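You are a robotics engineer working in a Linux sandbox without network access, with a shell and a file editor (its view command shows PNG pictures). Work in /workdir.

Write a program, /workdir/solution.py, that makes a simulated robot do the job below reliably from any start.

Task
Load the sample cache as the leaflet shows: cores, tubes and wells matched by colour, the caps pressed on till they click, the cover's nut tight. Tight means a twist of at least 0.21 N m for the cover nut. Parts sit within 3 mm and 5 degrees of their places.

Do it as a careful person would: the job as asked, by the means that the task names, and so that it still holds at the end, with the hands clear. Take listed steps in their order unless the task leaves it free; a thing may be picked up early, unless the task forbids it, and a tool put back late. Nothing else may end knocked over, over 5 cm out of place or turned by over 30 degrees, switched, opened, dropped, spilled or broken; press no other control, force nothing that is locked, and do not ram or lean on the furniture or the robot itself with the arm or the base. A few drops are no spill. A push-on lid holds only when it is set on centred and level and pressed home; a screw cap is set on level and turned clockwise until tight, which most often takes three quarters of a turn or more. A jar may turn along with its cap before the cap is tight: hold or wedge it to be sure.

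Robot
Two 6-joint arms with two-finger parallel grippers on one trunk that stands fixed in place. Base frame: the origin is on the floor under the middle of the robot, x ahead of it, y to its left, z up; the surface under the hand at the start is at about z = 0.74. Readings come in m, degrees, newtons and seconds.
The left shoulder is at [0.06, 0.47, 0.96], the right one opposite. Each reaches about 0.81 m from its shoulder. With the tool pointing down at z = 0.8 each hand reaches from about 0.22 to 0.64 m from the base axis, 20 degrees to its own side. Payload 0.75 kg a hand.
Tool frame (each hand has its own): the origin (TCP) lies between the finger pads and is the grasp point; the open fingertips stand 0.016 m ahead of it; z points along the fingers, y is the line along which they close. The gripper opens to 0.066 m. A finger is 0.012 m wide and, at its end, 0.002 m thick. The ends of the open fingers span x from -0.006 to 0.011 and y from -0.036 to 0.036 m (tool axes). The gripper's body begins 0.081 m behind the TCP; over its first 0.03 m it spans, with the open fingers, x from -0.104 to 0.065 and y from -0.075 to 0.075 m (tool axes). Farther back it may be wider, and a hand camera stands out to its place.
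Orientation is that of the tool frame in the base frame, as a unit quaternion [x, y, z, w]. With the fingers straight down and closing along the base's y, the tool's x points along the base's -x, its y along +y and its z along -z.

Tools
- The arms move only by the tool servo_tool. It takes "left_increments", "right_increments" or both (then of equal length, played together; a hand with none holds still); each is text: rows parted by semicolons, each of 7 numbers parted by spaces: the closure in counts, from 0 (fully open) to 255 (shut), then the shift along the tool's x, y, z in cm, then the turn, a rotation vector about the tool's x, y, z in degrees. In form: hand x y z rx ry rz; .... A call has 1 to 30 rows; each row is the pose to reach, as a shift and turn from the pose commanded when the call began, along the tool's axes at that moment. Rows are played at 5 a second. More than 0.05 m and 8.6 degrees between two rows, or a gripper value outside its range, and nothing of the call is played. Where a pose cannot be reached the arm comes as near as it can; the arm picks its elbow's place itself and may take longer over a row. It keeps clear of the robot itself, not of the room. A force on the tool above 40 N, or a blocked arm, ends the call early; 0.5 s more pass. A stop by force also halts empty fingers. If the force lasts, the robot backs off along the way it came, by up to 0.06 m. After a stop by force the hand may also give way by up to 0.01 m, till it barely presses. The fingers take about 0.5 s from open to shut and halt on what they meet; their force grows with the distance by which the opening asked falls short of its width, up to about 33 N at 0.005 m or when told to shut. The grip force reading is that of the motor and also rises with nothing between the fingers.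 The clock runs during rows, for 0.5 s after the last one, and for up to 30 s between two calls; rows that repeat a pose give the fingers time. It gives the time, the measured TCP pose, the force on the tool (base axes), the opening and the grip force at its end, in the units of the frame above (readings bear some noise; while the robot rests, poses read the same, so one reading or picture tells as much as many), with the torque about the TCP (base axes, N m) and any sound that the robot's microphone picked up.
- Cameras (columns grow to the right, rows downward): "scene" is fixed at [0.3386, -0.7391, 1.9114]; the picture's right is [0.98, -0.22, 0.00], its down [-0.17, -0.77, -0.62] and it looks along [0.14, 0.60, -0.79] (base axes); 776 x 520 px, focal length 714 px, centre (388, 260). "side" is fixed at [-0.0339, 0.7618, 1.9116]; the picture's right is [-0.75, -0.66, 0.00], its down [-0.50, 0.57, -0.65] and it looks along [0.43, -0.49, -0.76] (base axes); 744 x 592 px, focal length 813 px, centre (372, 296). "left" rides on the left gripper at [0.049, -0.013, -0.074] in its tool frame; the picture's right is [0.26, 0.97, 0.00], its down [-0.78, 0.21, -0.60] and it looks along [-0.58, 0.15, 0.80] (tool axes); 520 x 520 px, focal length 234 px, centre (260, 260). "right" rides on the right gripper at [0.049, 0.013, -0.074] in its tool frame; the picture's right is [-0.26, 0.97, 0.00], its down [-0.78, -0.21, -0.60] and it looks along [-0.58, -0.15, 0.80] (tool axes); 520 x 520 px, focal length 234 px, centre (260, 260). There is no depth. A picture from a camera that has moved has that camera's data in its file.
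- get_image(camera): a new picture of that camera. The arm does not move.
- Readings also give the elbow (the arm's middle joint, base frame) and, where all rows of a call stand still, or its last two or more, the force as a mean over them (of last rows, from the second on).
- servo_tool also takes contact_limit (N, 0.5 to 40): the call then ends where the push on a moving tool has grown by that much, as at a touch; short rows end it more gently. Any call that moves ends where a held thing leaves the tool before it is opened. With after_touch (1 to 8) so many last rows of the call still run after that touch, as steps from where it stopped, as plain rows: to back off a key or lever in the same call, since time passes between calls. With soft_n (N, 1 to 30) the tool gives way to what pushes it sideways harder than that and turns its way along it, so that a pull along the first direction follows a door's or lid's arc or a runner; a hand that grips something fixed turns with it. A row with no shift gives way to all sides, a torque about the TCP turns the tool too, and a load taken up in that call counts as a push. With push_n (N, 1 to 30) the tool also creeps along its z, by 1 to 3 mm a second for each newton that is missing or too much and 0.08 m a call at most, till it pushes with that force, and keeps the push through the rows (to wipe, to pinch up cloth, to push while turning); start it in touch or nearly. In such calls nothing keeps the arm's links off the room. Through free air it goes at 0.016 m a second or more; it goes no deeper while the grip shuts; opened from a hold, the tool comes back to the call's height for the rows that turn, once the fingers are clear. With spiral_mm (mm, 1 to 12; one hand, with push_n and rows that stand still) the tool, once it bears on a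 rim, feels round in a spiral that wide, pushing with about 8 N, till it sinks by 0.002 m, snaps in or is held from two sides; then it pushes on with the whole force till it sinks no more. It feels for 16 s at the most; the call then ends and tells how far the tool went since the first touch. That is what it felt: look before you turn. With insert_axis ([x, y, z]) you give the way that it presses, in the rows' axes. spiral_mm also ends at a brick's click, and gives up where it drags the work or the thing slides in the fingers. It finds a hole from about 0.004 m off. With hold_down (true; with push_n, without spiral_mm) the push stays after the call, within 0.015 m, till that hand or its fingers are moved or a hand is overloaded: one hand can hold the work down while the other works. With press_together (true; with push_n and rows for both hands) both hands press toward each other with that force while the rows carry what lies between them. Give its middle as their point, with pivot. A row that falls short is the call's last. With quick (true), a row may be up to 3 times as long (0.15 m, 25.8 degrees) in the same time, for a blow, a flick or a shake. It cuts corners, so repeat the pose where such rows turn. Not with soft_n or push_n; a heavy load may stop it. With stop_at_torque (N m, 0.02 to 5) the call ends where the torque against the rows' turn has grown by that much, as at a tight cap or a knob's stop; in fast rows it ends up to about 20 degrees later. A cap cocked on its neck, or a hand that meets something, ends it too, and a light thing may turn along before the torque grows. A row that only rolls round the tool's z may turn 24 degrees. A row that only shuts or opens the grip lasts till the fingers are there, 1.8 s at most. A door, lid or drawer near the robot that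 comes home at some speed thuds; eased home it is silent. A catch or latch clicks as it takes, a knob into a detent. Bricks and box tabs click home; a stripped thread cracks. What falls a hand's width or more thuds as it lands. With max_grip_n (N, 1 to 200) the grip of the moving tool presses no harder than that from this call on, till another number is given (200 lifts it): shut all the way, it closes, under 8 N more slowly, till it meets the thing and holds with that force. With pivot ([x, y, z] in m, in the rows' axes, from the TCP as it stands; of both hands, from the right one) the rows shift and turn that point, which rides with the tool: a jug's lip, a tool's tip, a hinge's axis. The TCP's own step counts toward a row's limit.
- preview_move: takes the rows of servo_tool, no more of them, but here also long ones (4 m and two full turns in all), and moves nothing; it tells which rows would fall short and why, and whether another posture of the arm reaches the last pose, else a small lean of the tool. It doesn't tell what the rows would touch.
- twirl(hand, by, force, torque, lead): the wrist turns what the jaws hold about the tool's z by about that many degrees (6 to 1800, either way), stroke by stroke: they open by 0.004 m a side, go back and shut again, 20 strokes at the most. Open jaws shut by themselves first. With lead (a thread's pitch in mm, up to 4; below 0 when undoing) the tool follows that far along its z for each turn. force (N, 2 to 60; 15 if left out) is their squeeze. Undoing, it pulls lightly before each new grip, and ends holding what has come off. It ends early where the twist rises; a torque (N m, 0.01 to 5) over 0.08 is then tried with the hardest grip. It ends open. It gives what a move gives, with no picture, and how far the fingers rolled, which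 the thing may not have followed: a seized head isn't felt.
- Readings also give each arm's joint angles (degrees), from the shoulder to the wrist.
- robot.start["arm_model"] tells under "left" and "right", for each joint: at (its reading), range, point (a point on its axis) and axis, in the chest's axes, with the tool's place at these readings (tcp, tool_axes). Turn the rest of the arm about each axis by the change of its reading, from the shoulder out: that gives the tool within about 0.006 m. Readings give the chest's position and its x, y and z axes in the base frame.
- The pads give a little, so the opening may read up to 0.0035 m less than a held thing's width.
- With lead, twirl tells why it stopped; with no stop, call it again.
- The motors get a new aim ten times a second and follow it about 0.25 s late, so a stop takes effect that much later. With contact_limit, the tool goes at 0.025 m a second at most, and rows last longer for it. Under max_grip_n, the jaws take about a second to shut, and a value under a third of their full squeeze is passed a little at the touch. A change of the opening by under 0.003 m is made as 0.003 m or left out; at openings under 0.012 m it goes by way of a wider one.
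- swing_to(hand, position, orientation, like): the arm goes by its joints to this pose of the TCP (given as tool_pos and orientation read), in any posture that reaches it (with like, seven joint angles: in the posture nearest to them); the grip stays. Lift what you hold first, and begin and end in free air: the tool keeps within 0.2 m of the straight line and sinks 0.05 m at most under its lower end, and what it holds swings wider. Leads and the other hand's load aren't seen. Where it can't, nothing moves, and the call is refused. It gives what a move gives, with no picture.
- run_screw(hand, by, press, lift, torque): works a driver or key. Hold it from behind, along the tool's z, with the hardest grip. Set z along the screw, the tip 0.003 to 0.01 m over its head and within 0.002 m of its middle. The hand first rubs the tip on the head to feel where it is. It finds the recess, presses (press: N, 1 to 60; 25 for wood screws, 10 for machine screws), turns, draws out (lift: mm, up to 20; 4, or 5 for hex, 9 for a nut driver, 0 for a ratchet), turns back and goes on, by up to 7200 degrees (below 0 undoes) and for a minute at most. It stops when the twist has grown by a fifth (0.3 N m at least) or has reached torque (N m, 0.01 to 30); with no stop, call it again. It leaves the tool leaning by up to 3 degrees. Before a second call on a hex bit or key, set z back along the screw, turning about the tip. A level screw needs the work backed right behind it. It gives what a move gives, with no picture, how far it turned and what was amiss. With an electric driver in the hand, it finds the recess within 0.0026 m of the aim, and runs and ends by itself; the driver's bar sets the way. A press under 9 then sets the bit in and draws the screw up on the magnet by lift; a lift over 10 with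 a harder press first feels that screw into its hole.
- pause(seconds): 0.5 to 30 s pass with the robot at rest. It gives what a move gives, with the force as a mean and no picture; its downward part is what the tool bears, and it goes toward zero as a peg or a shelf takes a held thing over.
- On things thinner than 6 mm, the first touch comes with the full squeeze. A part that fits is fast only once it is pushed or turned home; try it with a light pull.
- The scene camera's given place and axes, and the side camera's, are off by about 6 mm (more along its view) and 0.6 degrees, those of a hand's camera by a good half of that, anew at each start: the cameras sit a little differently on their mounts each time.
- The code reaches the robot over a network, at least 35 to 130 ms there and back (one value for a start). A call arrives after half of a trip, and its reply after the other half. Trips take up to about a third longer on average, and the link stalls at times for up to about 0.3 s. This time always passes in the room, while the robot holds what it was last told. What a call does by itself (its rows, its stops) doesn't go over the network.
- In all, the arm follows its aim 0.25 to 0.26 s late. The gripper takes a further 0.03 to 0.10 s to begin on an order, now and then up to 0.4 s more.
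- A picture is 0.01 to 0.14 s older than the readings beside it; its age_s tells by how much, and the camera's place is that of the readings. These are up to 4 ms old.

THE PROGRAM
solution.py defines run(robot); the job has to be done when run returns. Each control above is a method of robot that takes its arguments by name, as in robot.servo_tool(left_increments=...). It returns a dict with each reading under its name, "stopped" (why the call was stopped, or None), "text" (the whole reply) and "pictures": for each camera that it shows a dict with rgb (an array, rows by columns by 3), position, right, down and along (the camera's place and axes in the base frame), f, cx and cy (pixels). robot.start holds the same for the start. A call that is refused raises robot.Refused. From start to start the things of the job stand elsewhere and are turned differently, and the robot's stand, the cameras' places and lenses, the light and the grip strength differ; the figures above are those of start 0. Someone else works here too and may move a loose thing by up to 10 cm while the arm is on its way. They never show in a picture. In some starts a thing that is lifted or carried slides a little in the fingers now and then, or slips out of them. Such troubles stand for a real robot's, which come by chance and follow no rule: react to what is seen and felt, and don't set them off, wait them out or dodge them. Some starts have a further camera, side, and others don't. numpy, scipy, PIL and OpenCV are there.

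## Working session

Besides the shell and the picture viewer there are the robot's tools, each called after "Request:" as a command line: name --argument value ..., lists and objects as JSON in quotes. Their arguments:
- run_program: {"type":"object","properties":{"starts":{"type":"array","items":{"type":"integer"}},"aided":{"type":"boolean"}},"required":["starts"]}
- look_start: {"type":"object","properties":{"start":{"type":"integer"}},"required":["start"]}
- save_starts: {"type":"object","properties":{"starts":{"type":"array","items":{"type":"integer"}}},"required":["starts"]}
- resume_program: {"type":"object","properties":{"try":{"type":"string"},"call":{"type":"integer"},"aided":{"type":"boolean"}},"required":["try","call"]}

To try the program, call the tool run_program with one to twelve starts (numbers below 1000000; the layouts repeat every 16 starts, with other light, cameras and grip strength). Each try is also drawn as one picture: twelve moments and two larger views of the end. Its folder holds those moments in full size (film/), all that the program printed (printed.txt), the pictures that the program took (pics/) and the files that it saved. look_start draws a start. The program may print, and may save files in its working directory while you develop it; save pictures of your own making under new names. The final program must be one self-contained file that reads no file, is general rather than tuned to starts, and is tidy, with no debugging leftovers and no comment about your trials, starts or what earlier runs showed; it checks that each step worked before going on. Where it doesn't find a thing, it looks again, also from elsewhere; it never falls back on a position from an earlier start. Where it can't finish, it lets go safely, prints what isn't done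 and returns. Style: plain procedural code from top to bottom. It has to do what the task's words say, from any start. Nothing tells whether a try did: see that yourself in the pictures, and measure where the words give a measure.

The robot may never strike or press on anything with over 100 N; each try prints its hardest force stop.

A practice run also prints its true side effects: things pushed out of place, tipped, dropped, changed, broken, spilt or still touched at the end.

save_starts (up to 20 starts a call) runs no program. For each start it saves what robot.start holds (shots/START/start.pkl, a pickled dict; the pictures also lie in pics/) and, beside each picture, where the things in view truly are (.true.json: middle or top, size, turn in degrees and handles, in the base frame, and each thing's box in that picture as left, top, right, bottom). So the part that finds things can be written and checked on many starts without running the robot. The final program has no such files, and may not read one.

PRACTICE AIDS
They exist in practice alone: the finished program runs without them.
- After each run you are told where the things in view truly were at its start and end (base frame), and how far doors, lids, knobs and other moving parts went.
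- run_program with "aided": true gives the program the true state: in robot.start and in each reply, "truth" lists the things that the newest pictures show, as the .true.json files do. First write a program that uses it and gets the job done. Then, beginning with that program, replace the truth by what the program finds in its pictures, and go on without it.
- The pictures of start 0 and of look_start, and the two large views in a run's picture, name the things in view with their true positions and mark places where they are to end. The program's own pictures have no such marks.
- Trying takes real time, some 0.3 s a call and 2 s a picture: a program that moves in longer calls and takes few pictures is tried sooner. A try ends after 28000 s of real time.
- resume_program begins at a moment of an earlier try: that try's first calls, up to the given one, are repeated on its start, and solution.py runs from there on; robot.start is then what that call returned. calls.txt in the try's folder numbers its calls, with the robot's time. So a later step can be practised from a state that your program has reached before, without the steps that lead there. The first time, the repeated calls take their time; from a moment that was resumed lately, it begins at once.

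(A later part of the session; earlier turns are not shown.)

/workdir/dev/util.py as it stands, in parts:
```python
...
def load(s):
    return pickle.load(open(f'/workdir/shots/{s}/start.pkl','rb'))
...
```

Request:
run_program --starts '[4,14]' --aided true

```text
start 4: the program crashed; ended at 48 s after 28 calls; force stops 2, the hardest at 49 N; side effects: none; picture: runs/006_start4/film.png
truly, at the start (base frame, m): cache base middle [0.588, 0.054, 0.803], turned 174.0 degrees; black tube middle [0.576, 0.302, 0.783], turned 92.0 degrees; black basalt core middle [0.512, 0.245, 0.777], turned 92.0 degrees; red tube middle [0.634, 0.306, 0.775], turned -64.0 degrees; red sandstone core middle [0.514, 0.19, 0.777], turned 92.0 degrees; green tube middle [0.58, 0.192, 0.783], turned 92.0 degrees; green olivine core middle [0.51, 0.3, 0.777], turned 92.0 degrees; brass spacer middle [0.666, -0.05, 0.77], turned 150.0 degrees; cache cover middle [0.587, -0.225, 0.756], turned 78.0 degrees; seal cap middle [0.534, -0.087, 0.76], turned -5.0 degrees; seal cap middle [0.487, -0.102, 0.76], turned 103.0 degrees; seal cap middle [0.482, -0.174, 0.76], turned -105.0 degrees; cover nut middle [0.493, -0.245, 0.756], turned 90.0 degrees; core holder middle [0.545, 0.246, 0.752], turned -88.0 degrees; cap board middle [0.558, -0.155, 0.753], turned -90.0 degrees; blue t-shirt middle [0.54, 0.46, 0.769], its own corners (two of the hem, then the upper outer ends) [[0.642, 0.412, 0.742], [0.543, 0.524, 0.741], [0.543, 0.503, 0.76], [0.576, 0.381, 0.741]], the middle of its top edge [0.472, 0.483, 0.745], 21% lying open
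truly, at the end (base frame, m): cache base middle [0.588, 0.054, 0.803], turned 174.0 degrees; black tube middle [0.576, 0.302, 0.783], turned 92.0 degrees; black basalt core middle [0.512, 0.245, 0.777], turned 92.0 degrees; red tube middle [0.634, 0.306, 0.775], turned -64.0 degrees; red sandstone core middle [0.514, 0.19, 0.777], turned 92.0 degrees; green tube middle [0.58, 0.192, 0.783], turned 92.0 degrees; green olivine core middle [0.51, 0.3, 0.777], turned 92.0 degrees; brass spacer middle [0.666, -0.05, 0.77], turned 150.0 degrees; cache cover middle [0.587, -0.225, 0.756], turned 78.0 degrees; seal cap middle [0.534, -0.087, 0.76], turned -5.0 degrees; seal cap middle [0.487, -0.102, 0.76], turned 103.0 degrees; seal cap middle [0.482, -0.174, 0.76], turned -105.0 degrees; cover nut middle [0.493, -0.245, 0.756], turned 90.0 degrees; core holder middle [0.545, 0.246, 0.752], turned -88.0 degrees; blue t-shirt middle [0.526, -0.427, 0.768], its own corners (two of the hem, then the upper outer ends) [[0.548, -0.345, 0.742], [0.625, -0.51, 0.749], [0.502, -0.484, 0.741], [0.509, -0.4, 0.741]], the middle of its top edge [0.506, -0.492, 0.743], 20% lying open; cap board middle [0.558, -0.155, 0.753], turned -90.0 degrees
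press stopped in row 3 (left hand): the force on the tool passed its limit at 43 N (the readings are from after the stop); the commanded pose is now the measured one
press stopped in row 5 (left hand): the force on the tool passed its limit at 49 N (the readings are from after the stop); the commanded pose is now the measured one
Traceback (most recent call last):
  File "solution.py", line 86, in run
    try: main(robot)
         ~~~~^^^^^^^
  File "solution.py", line 106, in main
    line(h,p-0.1*R[:,2],R); b=np.array(true('cache base')[0]['centre'])
    ~~~~^^^^^^^^^^^^^^^^^^
  File "solution.py", line 70, in line
    return play(h,comp(h,qs+[q]),tag,**kw)
  File "solution.py", line 55, in play
    r=RB[0].servo_tool(**{h+'_increments':';'.join(row(p0,R0,*fk(h,q),GRIP[h]) for q in c)},**kw); AIM[h]=c[-1]; note(tag,r)
Refused: row 1 steps farther than a row can; nothing moved

start 14: the program crashed; ended at 28 s after 17 calls; force stops 2, the hardest at 46 N; side effects: none; picture: runs/006_start14/film.png
truly, at the start (base frame, m): cache base middle [0.528, 0.158, 0.803], turned -93.0 degrees; black tube middle [0.635, 0.426, 0.775], turned 83.0 degrees; black basalt core middle [0.496, 0.326, 0.777], turned 100.0 degrees; red tube middle [0.561, 0.337, 0.783], turned 100.0 degrees; red sandstone core middle [0.506, 0.272, 0.777], turned 100.0 degrees; green tube middle [0.571, 0.283, 0.783], turned 100.0 degrees; green olivine core middle [0.487, 0.38, 0.777], turned 100.0 degrees; brass spacer middle [0.592, 0.029, 0.778], turned -96.0 degrees; cache cover middle [0.664, -0.13, 0.756], turned -79.0 degrees; seal cap middle [0.553, -0.007, 0.76], turned -85.0 degrees; seal cap middle [0.507, -0.024, 0.76], turned 87.0 degrees; seal cap middle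 [0.448, -0.125, 0.752], turned -5.0 degrees; cover nut middle [0.5, -0.139, 0.756], turned 87.0 degrees; core holder middle [0.529, 0.332, 0.752], turned -80.0 degrees; blue t-shirt middle [0.54, 0.56, 0.769], its own corners (two of the hem, then the upper outer ends) [[0.642, 0.512, 0.742], [0.543, 0.624, 0.741], [0.543, 0.603, 0.76], [0.576, 0.481, 0.741]], the middle of its top edge [0.472, 0.583, 0.745], 21% lying open; cap board middle [0.57, -0.053, 0.753], turned -93.0 degrees
truly, at the end (base frame, m): cache base middle [0.528, 0.158, 0.803], turned -93.0 degrees; black tube middle [0.635, 0.426, 0.775], turned 83.0 degrees; black basalt core middle [0.496, 0.326, 0.777], turned 100.0 degrees; red tube middle [0.561, 0.337, 0.783], turned 100.0 degrees; red sandstone core middle [0.506, 0.272, 0.777], turned 100.0 degrees; green tube middle [0.571, 0.283, 0.783], turned 100.0 degrees; green olivine core middle [0.487, 0.38, 0.777], turned 100.0 degrees; brass spacer middle [0.592, 0.029, 0.778], turned -96.0 degrees; cache cover middle [0.664, -0.13, 0.756], turned -79.0 degrees; seal cap middle [0.553, -0.007, 0.76], turned -85.0 degrees; seal cap middle [0.507, -0.024, 0.76], turned 87.0 degrees; seal cap middle [0.448, -0.125, 0.752], turned -5.0 degrees; cover nut middle [0.5, -0.139, 0.756], turned 87.0 degrees; core holder middle [0.529, 0.332, 0.752], turned -80.0 degrees; blue t-shirt middle [0.526, -0.327, 0.768], its own corners (two of the hem, then the upper outer ends) [[0.548, -0.245, 0.742], [0.625, -0.41, 0.749], [0.502, -0.384, 0.741], [0.509, -0.3, 0.741]], the middle of its top edge [0.506, -0.392, 0.743], 20% lying open; cap board middle [0.57, -0.053, 0.753], turned -93.0 degrees
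press stopped in row 5 (left hand): the force on the tool passed its limit at 42 N (the readings are from after the stop); the commanded pose is now the measured one
press stopped in row 2 (left hand): the force on the tool passed its limit at 46 N (the readings are from after the stop); the commanded pose is now the measured one
Traceback (most recent call last):
  File "solution.py", line 86, in run
    try: main(robot)
         ~~~~^^^^^^^
  File "solution.py", line 98, in main
    r=line(h,np.array([.3,.15,.750]),R,.003); show('touch',h,r); q0=Q[h].copy(); J=jac(h,q0)
  File "solution.py", line 70, in line
    return play(h,comp(h,qs+[q]),tag,**kw)
  File "solution.py", line 55, in play
    r=RB[0].servo_tool(**{h+'_increments':';'.join(row(p0,R0,*fk(h,q),GRIP[h]) for q in c)},**kw); AIM[h]=c[-1]; note(tag,r)
Refused: row 1 steps farther than a row can; nothing moved
```

```bash
cd /workdir; ls; ls dev runs; cat dev/kin.py; cat dev/mot0.py
```

```text
dev
pics
runs
shots
solution.py
start0
v
dev:
an1.py
an2.py
an3.py
an4.py
an5.py
an6.py
an7.py
cal.pkl
cal2.pkl
cal3.pkl
fit0.py
kin.py
mot0.py
plot.py
util.py

runs:
002_start0
003_start0
003_start14
003_start3
005_start1
005_start14
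005_start4
006_start14
006_start4
import numpy as np, time, pickle, os, sys
from scipy.spatial.transform import Rotation as Rot
def rx(a): c,s=np.cos(a),np.sin(a); return np.array([[1,0,0],[0,c,-s],[0,s,c]])
def ry(a): c,s=np.cos(a),np.sin(a); return np.array([[c,0,s],[0,1,0],[-s,0,c]])
def rz(a): c,s=np.cos(a),np.sin(a); return np.array([[c,-s,0],[s,c,0],[0,0,1]])
SH={'left':np.array([0.06,0.47,0.96]),'right':np.array([0.06,-0.47,0.96])}
SG={'left':np.array([-1,1,1,-1,1,-1.]),'right':np.ones(6)}
D=np.pi/180
def tool_R(az,tilt,roll=0): return rz(az*D)@ry((180-tilt)*D)@rz(roll*D)
def chain(h,q):
    R1=rz(q[0]); R2=R1@ry(q[1]); R3=R2@ry(q[2]); R4=R3@rz(q[3]); R5=R4@ry(q[4]); R6=R5@rz(q[5])
    e=SH[h]+R2@[0.06,0,0.3]; w=e+0.3*R3[:,2]; p=w+0.2*R6[:,2]
    ax=np.array([R1[:,2],R2[:,1],R3[:,1],R4[:,2],R5[:,1],R6[:,2]]); pt=np.array([SH[h],SH[h],e,w,w,w])
    return p,R6,ax,pt
def fk(h,q): return chain(h,q)[:2]
def jac(h,q):
    p,R,ax,pt=chain(h,q); return np.vstack([np.cross(ax,p-pt).T,ax.T])
def ik(h,p,R,near=None):
    w=p-0.2*R[:,2]-SH[h]; a1=np.arctan2(w[1],w[0]); r=np.hypot(w[0],w[1]); d=np.hypot(r,w[2]); L=np.hypot(.06,.3); o=np.arctan2(.06,.3)
    c=(d*d-L*L-.09)/(2*L*.3)
    if abs(c)>1: return None
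    e=np.arccos(c); a2=np.arctan2(r,w[2])-np.arctan2(.3*np.sin(e),L+.3*np.cos(e))-o; a3=e+o
    M=(rz(a1)@ry(a2+a3)).T@R
    a5=np.arccos(np.clip(M[2,2],-1,1)); a4=np.arctan2(M[1,2],M[0,2]); a6=np.arctan2(M[2,1],-M[2,0])
    wrap=lambda a:(a+np.pi)%(2*np.pi)-np.pi
    S=[np.array([a1,a2,a3,a4,a5,a6]),np.array([a1,a2,a3,wrap(a4+np.pi),-a5,wrap(a6+np.pi)])]
    ref=np.zeros(6) if near is None else near
    return min(S,key=lambda s:abs(s[3]-ref[3]))
def rd(r,h): return np.array(r[h+'_tool_pos']),Rot.from_quat(r[h+'_orientation']).as_matrix()
def rq(r,h): return np.delete(np.array(r[h+'_joint angles']),2)*D*SG[h]
def row(p0,R0,p,R,g=0):
    return '%d %.4f %.4f %.4f %.4f %.4f %.4f'%(g,*(R0.T@(p-p0)*100),*(Rot.from_matrix(R0.T@R).as_rotvec()/D))
AIM={}; Q={}; GRIP={'left':0,'right':0}; LOG=[]; RB=[None]
def lever(q):
    r1=0.3059*np.sin(q[1]+0.1974); r2=0.3*np.sin(q[1]+q[2]); p,R,ax,pt=chain('left',q)
    t=np.cross(p-pt[3],[0,0,-1]); g3=1.65*r2+.45*ax[2]@t
    return np.array([0,2.55*r1+g3,g3,.45*ax[3]@t,.45*ax[4]@t,0])
def slack(q):
    g=lever(q); a=np.abs(g)
    return D*g*[0,1.17,.85,4,2,0], D*(np.array([.13,.18,.18,.17,.22,.17])+a*[0,.66,.5,0,0,0])
def note(tag,r):
    for h in ('left','right'):
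        if h+'_tool_pos' in r: Q[h]=ik(h,*rd(r,h),rq(r,h))
    LOG.append((tag,dict(AIM),r)); 
    if r.get('stopped'): print(tag,r['stopped'])
    return r
def swing(h,p,R):
    q=ik(h,np.array(p),R); q=q-slack(q)[0]; p,R=fk(h,q)
    r=RB[0].swing_to(hand=h,position=p.tolist(),orientation=Rot.from_matrix(R).as_quat().tolist(),like=np.insert(q*SG[h]/D,2,0).tolist())
    AIM[h]=q; return note('swing',r)
def play(h,cmds,tag='play',grip=None,**kw):
    if grip is not None: GRIP[h]=grip
    for i in range(0,len(cmds),30):
        p0,R0=fk(h,AIM[h]); c=cmds[i:i+30]
        r=RB[0].servo_tool(**{h+'_increments':';'.join(row(p0,R0,*fk(h,q),GRIP[h]) for q in c)},**kw); AIM[h]=c[-1]; note(tag,r)
        if r['stopped']:
            if 'measured one' in r['stopped']: AIM[h]=Q[h].copy()
            break
    return r
def comp(h,qs):
    out=[]; prev=Q[h]; d=np.zeros(6)
    for q in qs:
        m=np.abs(q-prev)>0.02*D; d=np.where(m,np.sign(q-prev),d); prev=np.where(m,q,prev); s,b=slack(q); out.append(q-s+b*d)
    return out
def line(h,p,R,step=0.025,tag='line',**kw):
    p0,R0=fk(h,Q[h]); w=Rot.from_matrix(R0.T@R).as_rotvec(); n=int(max(np.linalg.norm(p-p0)/step,np.linalg.norm(w)/D/4.5)+1)
    qs=[]; q=Q[h]
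    for t in np.arange(1,n+1)/n:
        q=ik(h,p0+(p-p0)*t,R0@Rot.from_rotvec(w*t).as_matrix(),q); qs.append(q)
    return play(h,comp(h,qs+[q]),tag,**kw)
def jmove(h,q,tag='jmove'):
    q0=Q[h]; n=int(max(np.linalg.norm(fk(h,q)[0]-fk(h,q0)[0])/0.025,np.abs(q-q0).sum()/D/5)+1)
    return play(h,comp(h,[q0+(q-q0)*t for t in np.arange(1,n+1)/n]+[q]),tag)
def grip(h,g,**kw): return play(h,[AIM[h]]*2,'grip',grip=g,**kw)
def pic(c,tag='pic'):
    r=RB[0].get_image(camera=c); LOG.append((tag,dict(AIM),r)); return r['pictures'][c]
def head(h,p): return np.arctan2(p[1]-SH[h][1],p[0]-SH[h][0])/D
def true(name):
    r=RB[0].get_image(camera='scene'); return [t for t in r['truth'] if t['name']==name]
def dump():
    pickle.dump(LOG,open('log.pkl','wb'))
```

```bash
cd /workdir; cat runs/006_start4/out.txt | cut -c1-260 | head -80; tail -60 solution.py
```

```text
above [299.7 150.  765.2] [-53.19  29.83 108.82   0.08  41.25  -3.2 ] [ 0.19  0.83  0.21 -0.25 -0.08  0.24] [ 0.1  -1.3   2.3   0.1   0.07  0.02] None
touch [299.3 150.  756.3] [-53.16  31.09 108.85  -0.16  40.01  -2.98] [ 0.16  1.72 -0.51 -0.01 -0.97  0.02] [-9.5  11.2  21.    0.08  0.02 -0.05] None
press0 [299.2 150.1 756.5] [-53.19  31.11 108.74  -0.08  40.24  -3.07] [ 0.03 -0.02  0.1  -0.07 -0.24  0.08] [-0.7   1.5   0.   -0.1  -0.07  0.  ] None
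press4 [299.3 149.5 756.6] [-53.18  31.03 108.88  -0.23  39.88  -2.95] [ 0.02  1.2   0.52  0.07  0.13 -0.04] [ 0.2  -1.6  12.6  -0.01 -0.05 -0.05] None
press8 [299.3 149.5 756.4] [-53.13  31.04 108.93  -0.39  39.77  -2.78] [-0.03  2.34  1.02  0.23  0.24 -0.21] [ 2.2  -3.   26.    0.12  0.07 -0.01] None
press12 [299.2 149.4 756.3] [-53.23  31.04 108.96  -0.15  39.69  -3.06] [ 0.07  3.49  1.54 -0.01  0.32  0.07] [ 1.9  -3.5  39.6  -0.01  0.07  0.03] None
press16 [299.1 149.  756.6] [-53.22  31.   108.95  -0.3   39.69  -2.93] [0.   0.99 0.27 0.   0.   0.  ] [ 0.2   0.5   0.5   0.08  0.02 -0.01] stopped in row 3 (left hand): the force on the tool passed its limit at 43 N (the readings are from after the stop); t
press20 [299.2 149.1 756.4] [-53.2   31.03 108.95  -0.31  39.66  -2.81] [0.   0.99 0.27 0.   0.   0.  ] [-2.    2.4   5.8  -0.04 -0.12 -0.03] stopped in row 5 (left hand): the force on the tool passed its limit at 49 N (the readings are from after the stop); t
press0 [299.1 149.7 756.7] [-53.21  31.05 108.82  -0.16  40.08  -3.03] [ 0.05  0.04  0.03 -0.   -0.07  0.05] [-0.2   0.   -2.9  -0.09 -0.03  0.03] None
above [300.3 147.5 816.8] [-54.56  14.02 132.16  46.64   3.47 -50.13] [  -0.18   12.1     5.58  125.92   19.89 -126.56] [-0.4   1.7   1.1  -0.06  0.   -0.05] None
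touch [300.6 146.8 805.1] [-54.53  16.26 132.11  82.8    2.43 -87.14] [ -0.21  13.2    5.06  90.53  23.61 -90.4 ] [ 0.6  -0.1  -0.8   0.01 -0.04  0.05] None
press0 [305.3 140.1 851.5] [-54.33  11.53 121.36   4.55  25.91  -8.73] [ -0.2    4.76  10.82  78.25 -23.42 -78.41] [ 0.5   1.4  -3.3  -0.09 -0.12 -0.05] None
press4 [302.5 143.6 848.1] [-54.32  11.48 122.18   4.36  25.6   -8.74] [ -0.22   5.96  10.75  78.42 -23.09 -78.4 ] [ 1.9  -3.   -0.8  -0.15 -0.02  0.06] None
press8 [296.3 151.5 841.1] [-54.35  11.54 123.4    4.15  26.03  -8.38] [ -0.19   7.04  10.27  78.62 -23.51 -78.76] [ 1.6  -1.4  -0.7  -0.15 -0.04  0.03] None
press12 [289.9 159.2 834.2] [-54.38  11.56 124.84   3.85  25.96  -8.03] [ -0.15   8.17   9.57  78.91 -23.43 -79.1 ] [ 1.5  -0.7   0.1  -0.11 -0.06 -0.01] None
press16 [283.5 168.8 825.4] [-54.4   11.86 126.33   4.2   26.01  -8.26] [ -0.13   9.01   8.81  78.55 -23.47 -78.88] [-0.7   0.1   1.4  -0.08 -0.08 -0.02] None
press20 [276.8 177.5 817.7] [-54.36  12.17 127.56   3.72  26.36  -7.56] [ -0.17   9.84   8.32  79.01 -23.8  -79.57] [ 0.4  -0.1   2.   -0.11 -0.11 -0.03] None
press0 [304.2 140.7 850.8] [-54.26  11.45 121.66   3.9   25.66  -8.04] [ -0.27   4.84  10.52  78.9  -23.17 -79.1 ] [ 0.2   0.   -3.1   0.03  0.05  0.05] None
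            break
    return r
def comp(h,qs):
    out=[]; prev=Q[h]; d=np.zeros(6)
    for q in qs:
        m=np.abs(q-prev)>0.02*D; d=np.where(m,np.sign(q-prev),d); prev=np.where(m,q,prev); s,b=slack(q); out.append(q-s+b*d)
    return out
def line(h,p,R,step=0.025,tag='line',**kw):
    p0,R0=fk(h,Q[h]); w=Rot.from_matrix(R0.T@R).as_rotvec(); n=int(max(np.linalg.norm(p-p0)/step,np.linalg.norm(w)/D/4.5)+1)
    qs=[]; q=Q[h]
    for t in np.arange(1,n+1)/n:
        q=ik(h,p0+(p-p0)*t,R0@Rot.from_rotvec(w*t).as_matrix(),q); qs.append(q)
    return play(h,comp(h,qs+[q]),tag,**kw)
def jmove(h,q,tag='jmove'):
    q0=Q[h]; n=int(max(np.linalg.norm(fk(h,q)[0]-fk(h,q0)[0])/0.025,np.abs(q-q0).sum()/D/5)+1)
    return play(h,comp(h,[q0+(q-q0)*t for t in np.arange(1,n+1)/n]+[q]),tag)
def grip(h,g,**kw): return play(h,[AIM[h]]*2,'grip',grip=g,**kw)
def pic(c,tag='pic'):
    r=RB[0].get_image(camera=c); LOG.append((tag,dict(AIM),r)); return r['pictures'][c]
def head(h,p): return np.arctan2(p[1]-SH[h][1],p[0]-SH[h][0])/D
def true(name):
    r=RB[0].get_image(camera='scene'); return [t for t in r['truth'] if t['name']==name]
def dump():
    pickle.dump(LOG,open('log.pkl','wb'))
np.set_printoptions(precision=2,suppress=True,linewidth=200)
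OUT=open('out.txt','w')
def run(robot):
    RB[0]=robot; note('start',robot.start)
    try: main(robot)
    finally: dump(); OUT.close()
def show(tag,h,r):
    F=np.r_[r[h+'_wrist_force'],r[h+'_moment']]
    print(tag,fk(h,Q[h])[0]*1000,Q[h]/D,(AIM[h]-Q[h]+slack(Q[h])[0])/D,F,r['stopped'],file=OUT)
def ramp(h,q,tag,n=4):
    return play(h,[AIM[h]+(q-AIM[h])*t for t in np.r_[np.arange(1,n+1)/n,1]],tag)
def main(robot):
    swing('right',[0.25,-0.30,0.95],tool_R(50,0)); h='left'
    swing(h,[0.3,0.15,0.85],tool_R(-50,0)); grip(h,255)
    for tilt in (0,40):
        R=tool_R(-50,tilt); line(h,np.array([.3,.15,.80]),R); r=line(h,np.array([.3,.15,.765]),R,.005); q0=Q[h].copy(); show('above',h,r)
        r=line(h,np.array([.3,.15,.750]),R,.003); show('touch',h,r); q0=Q[h].copy(); J=jac(h,q0)
        for F in (0,4,8,12,16,20,0):
            r=ramp(h,q0-slack(q0)[0]+J.T@[0,0,-F,0,0,0]/[80,80,80,80,80,80],'press'); show('press%d'%F,h,r)
        line(h,np.array([.3,.15,.85]),R)
    grip(h,0)
    b=np.array(true('cache base')[0]['centre'])
    for k in range(2):
        az=head(h,b); R=tool_R(az,35); p=np.r_[b[:2],0.793]
        line(h,p-0.1*R[:,2],R); b=np.array(true('cache base')[0]['centre'])
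    p=np.r_[b[:2],0.793]
    line(h,p,R,0.01); r=grip(h,255); show('grip',h,r)
    p0=fk(h,Q[h])[0]; R0=fk(h,Q[h])[1]; u=np.array([-1,0,0.]); extra=np.zeros(6)
    for i in range(40):
        pn=fk(h,Q[h])[0]; s=(pn-p0)@u
        if pn[0]<0.37: break
        qd=ik(h,p0+u*(s+0.012),R0,Q[h]); e=AIM[h]+slack(Q[h])[0]-Q[h]
        r=ramp(h,qd-slack(qd)[0]+e*0.85,'drag'); show('drag',h,r)
        if i%4==3: print(true('cache base')[0],file=OUT)
        if r['stopped']: break
    r=ramp(h,Q[h]-slack(Q[h])[0],'relax'); show('relax',h,r); grip(h,0); p,R=fk(h,Q[h]); line(h,p-.1*R[:,2],R)
```

```bash
cd /workdir; cat dev/fit0.py; cat dev/util.py; cat dev/plot.py
```

```text
import sys; sys.path.insert(0,'/workdir/dev')
from kin import *
import cv2
from scipy.optimize import least_squares
from scipy import ndimage as ndi
def camR(P):
    M=np.array([P['right'],P['down'],P['along']]).T; u,_,v=np.linalg.svd(M); return u@v
def proj(P,X,R=None,c=None):
    R=camR(P) if R is None else R; c=P['position'] if c is None else c
    Y=(X-c)@R; return Y[...,:2]/Y[...,2:]*P['f']+[P['cx']-.5,P['cy']-.5]
def back(P,uv,z):
    d=camR(P)@np.r_[(np.array(uv)-[P['cx']-.5,P['cy']-.5])/P['f'],1]; return P['position']+d*(z-P['position'][2])/d[2]
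def samp(img,pts):
    q=pts.reshape(pts.shape[0],-1,2).astype(np.float32); return cv2.remap(img,q,None,cv2.INTER_LINEAR,borderMode=cv2.BORDER_REPLICATE).reshape(pts.shape[:-1]+img.shape[2:])
def circle(c,r,n):
    a=np.linspace(0,2*np.pi,n,endpoint=False); return np.c_[c[0]+r*np.cos(a),c[1]+r*np.sin(a),np.full(n,c[2])],np.c_[-np.sin(a),np.cos(a),0*a]
def base_model(g):
    Rw,rr,zt,zr=g
    L=[circle([0,0,zt],.054,90)]+[circle([Rw*np.cos(a),Rw*np.sin(a),zt+zr],rr,40) for a in np.array([0,120,240])*D]
    return np.vstack([l[0] for l in L]),np.vstack([l[1] for l in L]),np.concatenate([np.full(len(l[0]),i) for i,l in enumerate(L)])
def fit_base(P,g,show=False):
    I=P['rgb'].astype(np.float32); S=I.sum(2)+30
    red=(I[...,0]-np.maximum(I[...,1],I[...,2]))/S; grn=(I[...,1]-np.maximum(I[...,0],I[...,2]))/S
    cs=[]
    for m in (red>.2,grn>.13):
        lab,n=ndi.label(m); best=None
        for i,sl in enumerate(ndi.find_objects(lab)):
            mm=lab[sl]==i+1
            if mm.sum()<80: continue
            pts=np.argwhere(mm)[:,::-1]+[sl[1].start,sl[0].start]
            W=np.array([back(P,p,.77) for p in cv2.convexHull(pts)[:,0]])
            (x,y),r=cv2.minEnclosingCircle((W[:,:2]*1000).astype(np.float32)); c=np.array([x,y])/1000
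            if abs(r-16)<3 and np.linalg.norm(c-P['b'][:2])<.06: best=c
        cs.append(best)
    if cs[0] is None or cs[1] is None: return None
    d=cs[1]-cs[0]; yaw=np.arctan2(d[1],d[0])-150*D
    c=cs[0]-g[0]*np.array([np.cos(yaw),np.sin(yaw)])
    X,T,idx=base_model(g)
    def pose(x): return Rot.from_rotvec(x[3:]).as_matrix()@rz(yaw),np.r_[c,.77]+x[:3]
    def f(x,X): R,t=pose(x); return proj(P,(X-[0,0,.03])@R.T+t)
    x=np.zeros(6); Lum=I.mean(2); dark=cv2.dilate((cv2.morphologyEx((Lum<45).astype(np.uint8),cv2.MORPH_OPEN,np.ones((1,1))) *P['fm']).astype(np.uint8),np.ones((5,5)))
    feats=[-(I[...,1]-(I[...,0]+I[...,2])/2)/S*3,red,grn,-np.log(Lum+10)/4]
    for L in (7,5,3,2,2):
        uv=f(x,X); t=f(x,X+T*1e-4)-uv; t/=np.linalg.norm(t,axis=1)[:,None]; n=np.c_[-t[:,1],t[:,0]]
        s=np.arange(-L-1,L+1.01,.25); pts=uv[:,None]+n[:,None]*s[None,:,None]
        if L>2:
            pr=np.stack([samp(F,pts) for F in feats])[idx,np.arange(len(idx))]; gr=pr[:,:-8]-pr[:,8:]
        else:
            pr=samp(I,pts); gr=np.linalg.norm(pr[:,:-6]-pr[:,6:],axis=2)[:,1:-1]/400
        k=gr.argmax(1); gm=gr.max(1); ss=s[4:-4]
        w=np.clip(gr-0.7*gm[:,None],0,None)*(abs(ss[None]-ss[k][:,None])<1.6); off=(w*ss).sum(1)/(w.sum(1)+1e-9)
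        ok=(gm>.03)&(samp(dark.astype(np.float32),uv)<.5)&(uv>3).all(1)&(uv<516).all(1); tg=uv+n*off[:,None]
        r=least_squares(lambda x:((f(x,X[ok])-tg[ok])*n[ok]).sum(1),x,loss='cauchy',f_scale=L/8,x_scale=[.001]*3+[.01]*3); x=r.x
    res=((f(x,X)-tg)*n).sum(1); ok&=abs(res)<.7
    return dict(pose=pose(x),tg=tg,n=n,ok=ok,res=res,idx=idx,uv=f(x,X))
import pickle, json, glob, os, numpy as np, cv2
def load(s):
    return pickle.load(open(f'/workdir/shots/{s}/start.pkl','rb'))
def truth(s):
    out={}
    for f in sorted(glob.glob(f'/workdir/shots/{s}/pics/*.true.json')):
        for t in json.load(open(f))['things']:
            out.setdefault((t['name'],tuple(t['centre'])),t)
    return list(out.values())
def save(name,rgb):
    cv2.imwrite('/workdir/v/'+name,cv2.cvtColor(rgb,cv2.COLOR_RGB2BGR))
def up(rgb,k): return cv2.resize(rgb,None,fx=k,fy=k,interpolation=cv2.INTER_CUBIC)
import numpy as np, cv2
def plot(series,w=500,h=260,title='',lines=True):
    im=np.full((h,w,3),255,np.uint8)
    X=np.concatenate([np.asarray(s[0],float) for s in series]); Y=np.concatenate([np.asarray(s[1],float) for s in series])
    x0,x1,y0,y1=np.nanmin(X),np.nanmax(X),np.nanmin(Y),np.nanmax(Y); x1+=1e-9; y1+=1e-9
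    cols=[(200,0,0),(0,0,220),(0,150,0),(0,160,220),(180,0,180),(120,120,0),(0,0,0),(128,128,128)]
    f=lambda x,y:(int(45+(x-x0)/(x1-x0)*(w-55)),int(h-20-(y-y0)/(y1-y0)*(h-40)))
    for t in np.linspace(0,1,5):
        y=y0+t*(y1-y0); cv2.line(im,f(x0,y),f(x1,y),(225,225,225)); cv2.putText(im,'%.3g'%y,(0,f(x0,y)[1]+3),0,.35,(0,0,0))
        x=x0+t*(x1-x0); cv2.putText(im,'%.3g'%x,(f(x,y0)[0]-15,h-4),0,.35,(0,0,0))
    for k,s in enumerate(series):
        P=[f(x,y) for x,y in zip(s[0],s[1]) if np.isfinite(y)]
        for i,p in enumerate(P):
            cv2.circle(im,p,2,cols[k%8],-1)
            if lines and i: cv2.line(im,P[i-1],p,cols[k%8],1,cv2.LINE_AA)
    cv2.putText(im,title,(60,12),0,.45,(0,0,0)); return im
def grid(ims,n,name='a.png'):
    ims=list(ims)
    while len(ims)%n: ims.append(np.zeros_like(ims[0]))
    cv2.imwrite('/workdir/v/'+name,np.vstack([np.hstack(ims[i:i+n]) for i in range(0,len(ims),n)]))
```

View /workdir/start0/pics/000_scene.png

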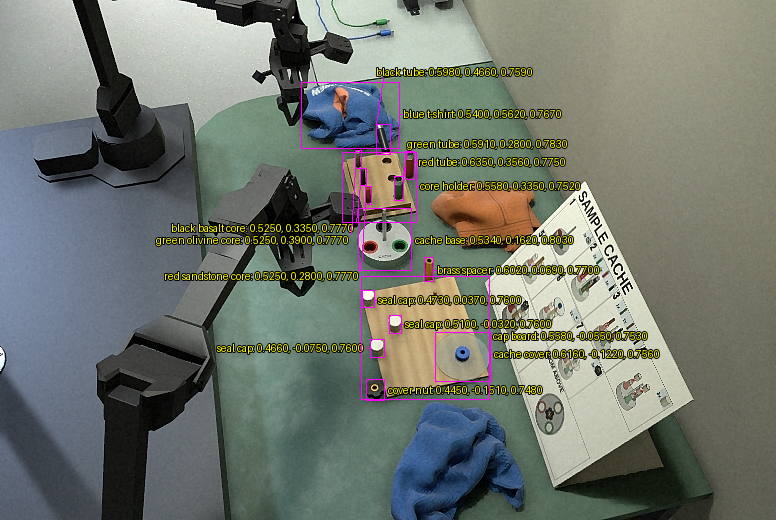

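```bash
cd /workdir; ls runs/002_start0/pics runs/002_start0 v; cat runs/006_start14/out.txt | cut -c1-200; cat shots/0/pics/000_scene.true.json | python3 -c "
import json,sys
for t in json.load(sys.stdin)['things']: print(t)"
```

```text
runs/002_start0:
calls.txt
film
film.png
log.pkl
pics
printed.txt
solution.py

runs/002_start0/pics:
000_left.json
000_left.png
000_right.json
000_right.png
000_scene.json
000_scene.png
000_side.json
000_side.png
027_left.json
027_left.png
030_left.json
030_left.png
033_left.json
033_left.png
036_right.json
036_right.png
038_right.json
038_right.png
039_scene.json
039_scene.png

v:
a.png
leaf.png
scenes0.png
scenes1.png
scenes2.png
scenes3.png
sides.png
above [300.6 150.5 764.5] [-53.05  29.95 108.79   0.08  41.16  -3.05] [-0.21  0.71  0.24 -0.08  0.   -0.25] [ 0.4  -0.8   1.9   0.14  0.1   0.02] None
touch [300.1 150.7 756.4] [-53.06  31.09 108.82   0.    40.09  -3.26] [-0.2   1.73 -0.49 -0.17 -1.06 -0.04] [-5.9   9.7  21.2   0.39  0.24 -0.02] None
press0 [299.9 150.6 756.5] [-53.04  31.05 108.88  -0.16  40.02  -3.02] [-0.02  0.04 -0.06  0.16  0.07 -0.24] [-0.4   0.   -0.6  -0.07 -0.11 -0.06] None
press4 [300.1 150.8 756.5] [-53.05  31.07 108.84   0.    40.09  -3.15] [-0.01  1.17  0.53  0.   -0.   -0.11] [-1.3   1.7   8.9  -0.16 -0.06 -0.01] None
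press8 [300.4 151.  756.4] [-53.    31.09 108.83   0.    40.08  -3.1 ] [-0.06  2.3   1.09 -0.    0.01 -0.16] [ 0.4  -1.4  28.3   0.28  0.2   0.02] None
press12 [300.5 150.9 756.7] [-53.07  31.04 108.84   0.24  40.07  -3.35] [ 0.    0.99  0.27 -0.    0.    0.  ] [ 0.3  -0.9   0.2   0.08  0.08  0.03] stopped in row 5 (left hand): the force on the tool 
press16 [301.2 151.3 756.3] [-52.99  31.07 108.9    0.33  39.88  -3.33] [-0.07  4.6   2.13 -0.33  0.21  0.07] [ 2.9  -3.7  37.5   0.22  0.14 -0.04] None
press20 [300.8 150.8 756.5] [-53.07  31.06 108.86   0.33  39.93  -3.27] [ 0.    0.99  0.27 -0.    0.    0.  ] [-1.6   1.8   6.6  -0.04  0.04  0.02] stopped in row 2 (left hand): the force on the tool 
press0 [301.  150.  757.4] [-53.    30.91 108.9   -0.06  39.78  -3.15] [-0.06  0.18 -0.09  0.06  0.31 -0.11] [ 2.3  -2.6  -3.1   0.17  0.1  -0.02] None
above [299.6 146.6 798. ] [-53.8   17.52 131.14  21.72   1.82 -25.39] [  -0.94    8.63    6.58  150.84   21.56 -151.3 ] [-1.2  -1.8   1.6   0.17  0.05  0.03] None
{'name': 'cache base', 'centre': [0.534, 0.162, 0.803], 'size': [0.108, 0.108, 0.125], 'yaw': -10.0, 'tilt': 0, 'foot_top_z': [0.74, 0.865], 'box': [358, 208, 411, 270]}
{'name': 'black tube', 'centre': [0.598, 0.466, 0.759], 'size': [0.02, 0.02, 0.07], 'yaw': -54.0, 'tilt': 73, 'foot_top_z': [0.738, 0.78], 'box': [376, 124, 390, 154]}
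{'name': 'black basalt core', 'centre': [0.525, 0.335, 0.777], 'size': [0.012, 0.012, 0.058], 'yaw': 90.0, 'tilt': 0, 'foot_top_z': [0.748, 0.806], 'box': [360, 168, 366, 185]}
{'name': 'red tube', 'centre': [0.635, 0.356, 0.775], 'size': [0.02, 0.02, 0.07], 'yaw': 93.0, 'tilt': 0, 'foot_top_z': [0.74, 0.81], 'box': [405, 151, 414, 179]}
{'name': 'red sandstone core', 'centre': [0.525, 0.28, 0.777], 'size': [0.012, 0.012, 0.058], 'yaw': 90.0, 'tilt': 0, 'foot_top_z': [0.748, 0.806], 'box': [365, 186, 371, 204]}
{'name': 'green tube', 'centre': [0.591, 0.28, 0.783], 'size': [0.02, 0.02, 0.07], 'yaw': 90.0, 'tilt': 0, 'foot_top_z': [0.748, 0.818], 'box': [394, 176, 403, 200]}
{'name': 'green olivine core', 'centre': [0.525, 0.39, 0.777], 'size': [0.012, 0.012, 0.058], 'yaw': 90.0, 'tilt': 0, 'foot_top_z': [0.748, 0.806], 'box': [355, 150, 361, 168]}
{'name': 'brass spacer', 'centre': [0.602, 0.069, 0.77], 'size': [0.016, 0.016, 0.061], 'yaw': 2.0, 'tilt': 0, 'foot_top_z': [0.74, 0.801], 'box': [424, 257, 433, 281]}
{'name': 'cache cover', 'centre': [0.616, -0.122, 0.756], 'size': [0.1, 0.1, 0.017], 'yaw': 1.0, 'tilt': 0, 'foot_top_z': [0.748, 0.765], 'box': [435, 332, 490, 381]}
{'name': 'seal cap', 'centre': [0.473, 0.037, 0.76], 'size': [0.024, 0.024, 0.024], 'yaw': -137.0, 'tilt': 0, 'foot_top_z': [0.748, 0.772], 'box': [362, 290, 374, 307]}
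{'name': 'seal cap', 'centre': [0.51, -0.032, 0.76], 'size': [0.024, 0.024, 0.024], 'yaw': -177.0, 'tilt': 0, 'foot_top_z': [0.748, 0.772], 'box': [389, 315, 401, 333]}
{'name': 'seal cap', 'centre': [0.466, -0.075, 0.76], 'size': [0.024, 0.024, 0.024], 'yaw': 107.0, 'tilt': 0, 'foot_top_z': [0.748, 0.772], 'box': [370, 339, 384, 357]}
{'name': 'cover nut', 'centre': [0.445, -0.151, 0.748], 'size': [0.033, 0.031, 0.016], 'yaw': -85.0, 'tilt': 0, 'foot_top_z': [0.74, 0.756], 'box': [366, 379, 384, 400]}
{'name': 'core holder', 'centre': [0.558, 0.335, 0.752], 'size': [0.18, 0.13, 0.024], 'yaw': -90.0, 'tilt': 0, 'foot_top_z': [0.74, 0.764], 'box': [342, 152, 416, 222]}
{'name': 'cap board', 'centre': [0.558, -0.055, 0.753], 'size': [0.23, 0.19, 0.026], 'yaw': -90.0, 'tilt': 0, 'foot_top_z': [0.74, 0.766], 'box': [361, 276, 489, 399]}
{'name': 'blue t-shirt', 'centre': [0.54, 0.562, 0.767], 'corners': [[0.43, 0.541, 0.742], [0.598, 0.453, 0.741], [0.633, 0.61, 0.742], [0.497, 0.672, 0.759]], 'top_z': 0.832, 'own_corners': [[0.643, 0.514, 0.742], [0.543, 0.624, 0.741], [0.543, 0.603, 0.76], [0.576, 0.482, 0.741]], 'lies_open': 0.21, 'neck': [0.472, 0.583, 0.745], 'box': [301, 82, 399, 148]}
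```

View /workdir/v/leaf.png

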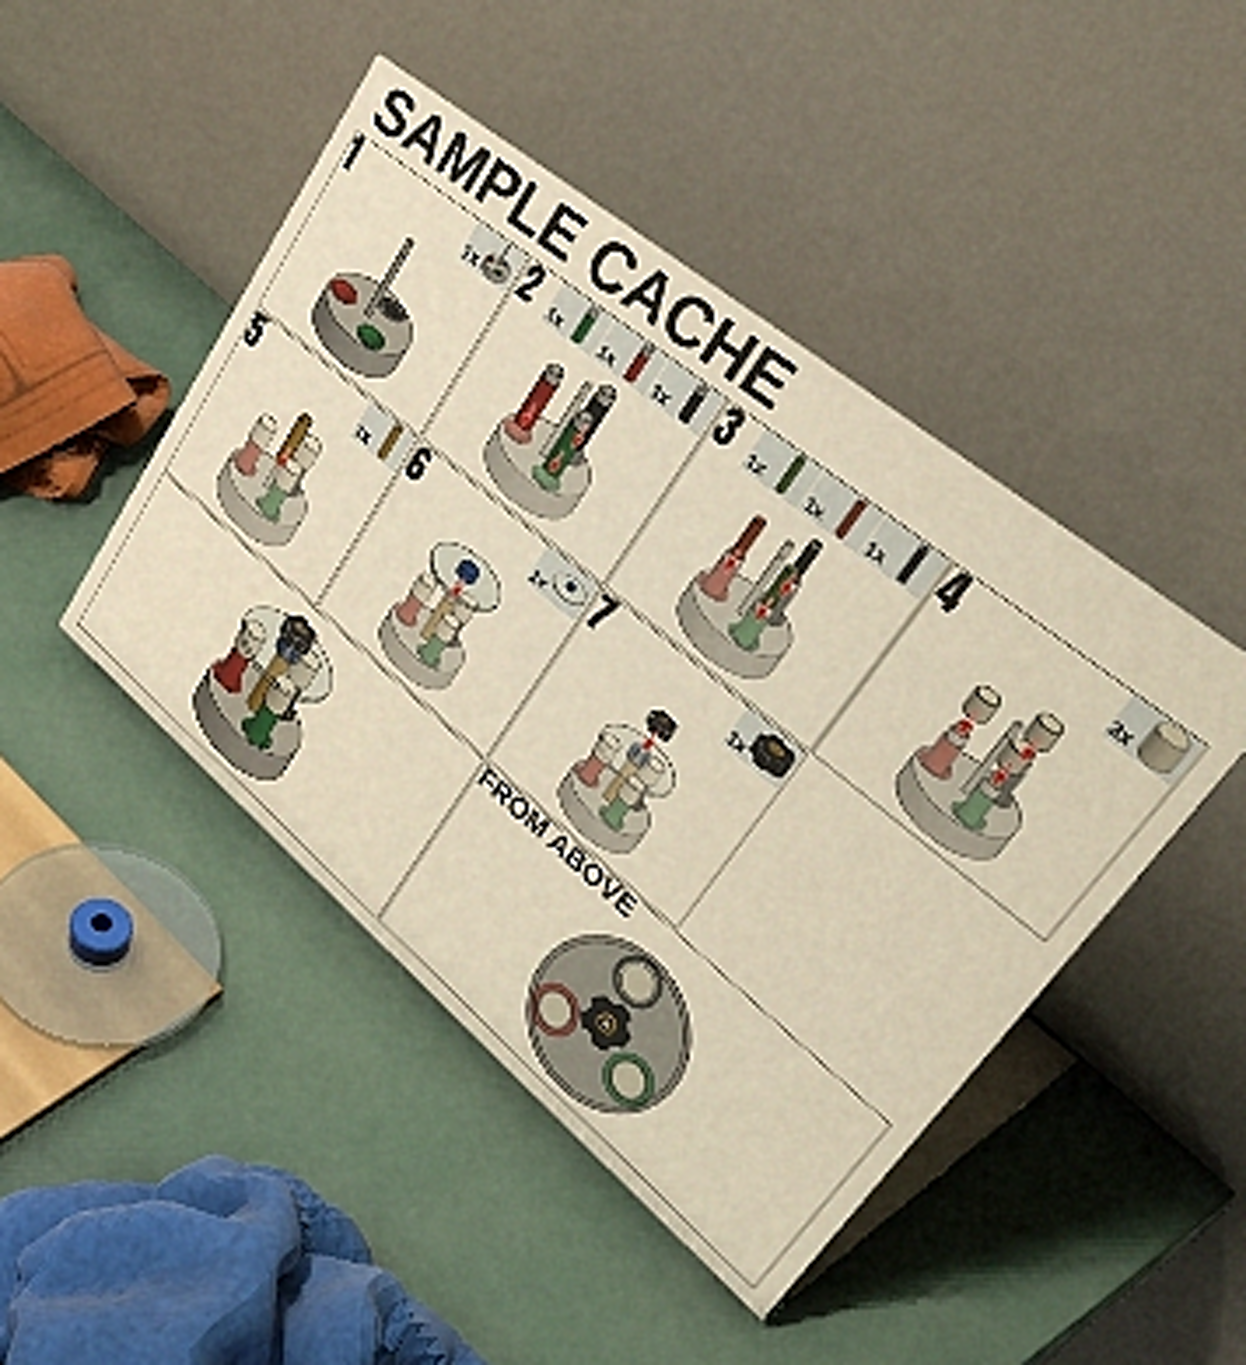

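```bash
cd /workdir; python3 -c "
import cv2,numpy as np
ims=[cv2.imread('runs/002_start0/pics/%s.png'%n) for n in ['027_left','030_left','033_left','036_right','038_right','000_left']]
cv2.imwrite('v/a.png',np.vstack([np.hstack(ims[:3]),np.hstack(ims[3:])]))"
```

```text
(no output)
```

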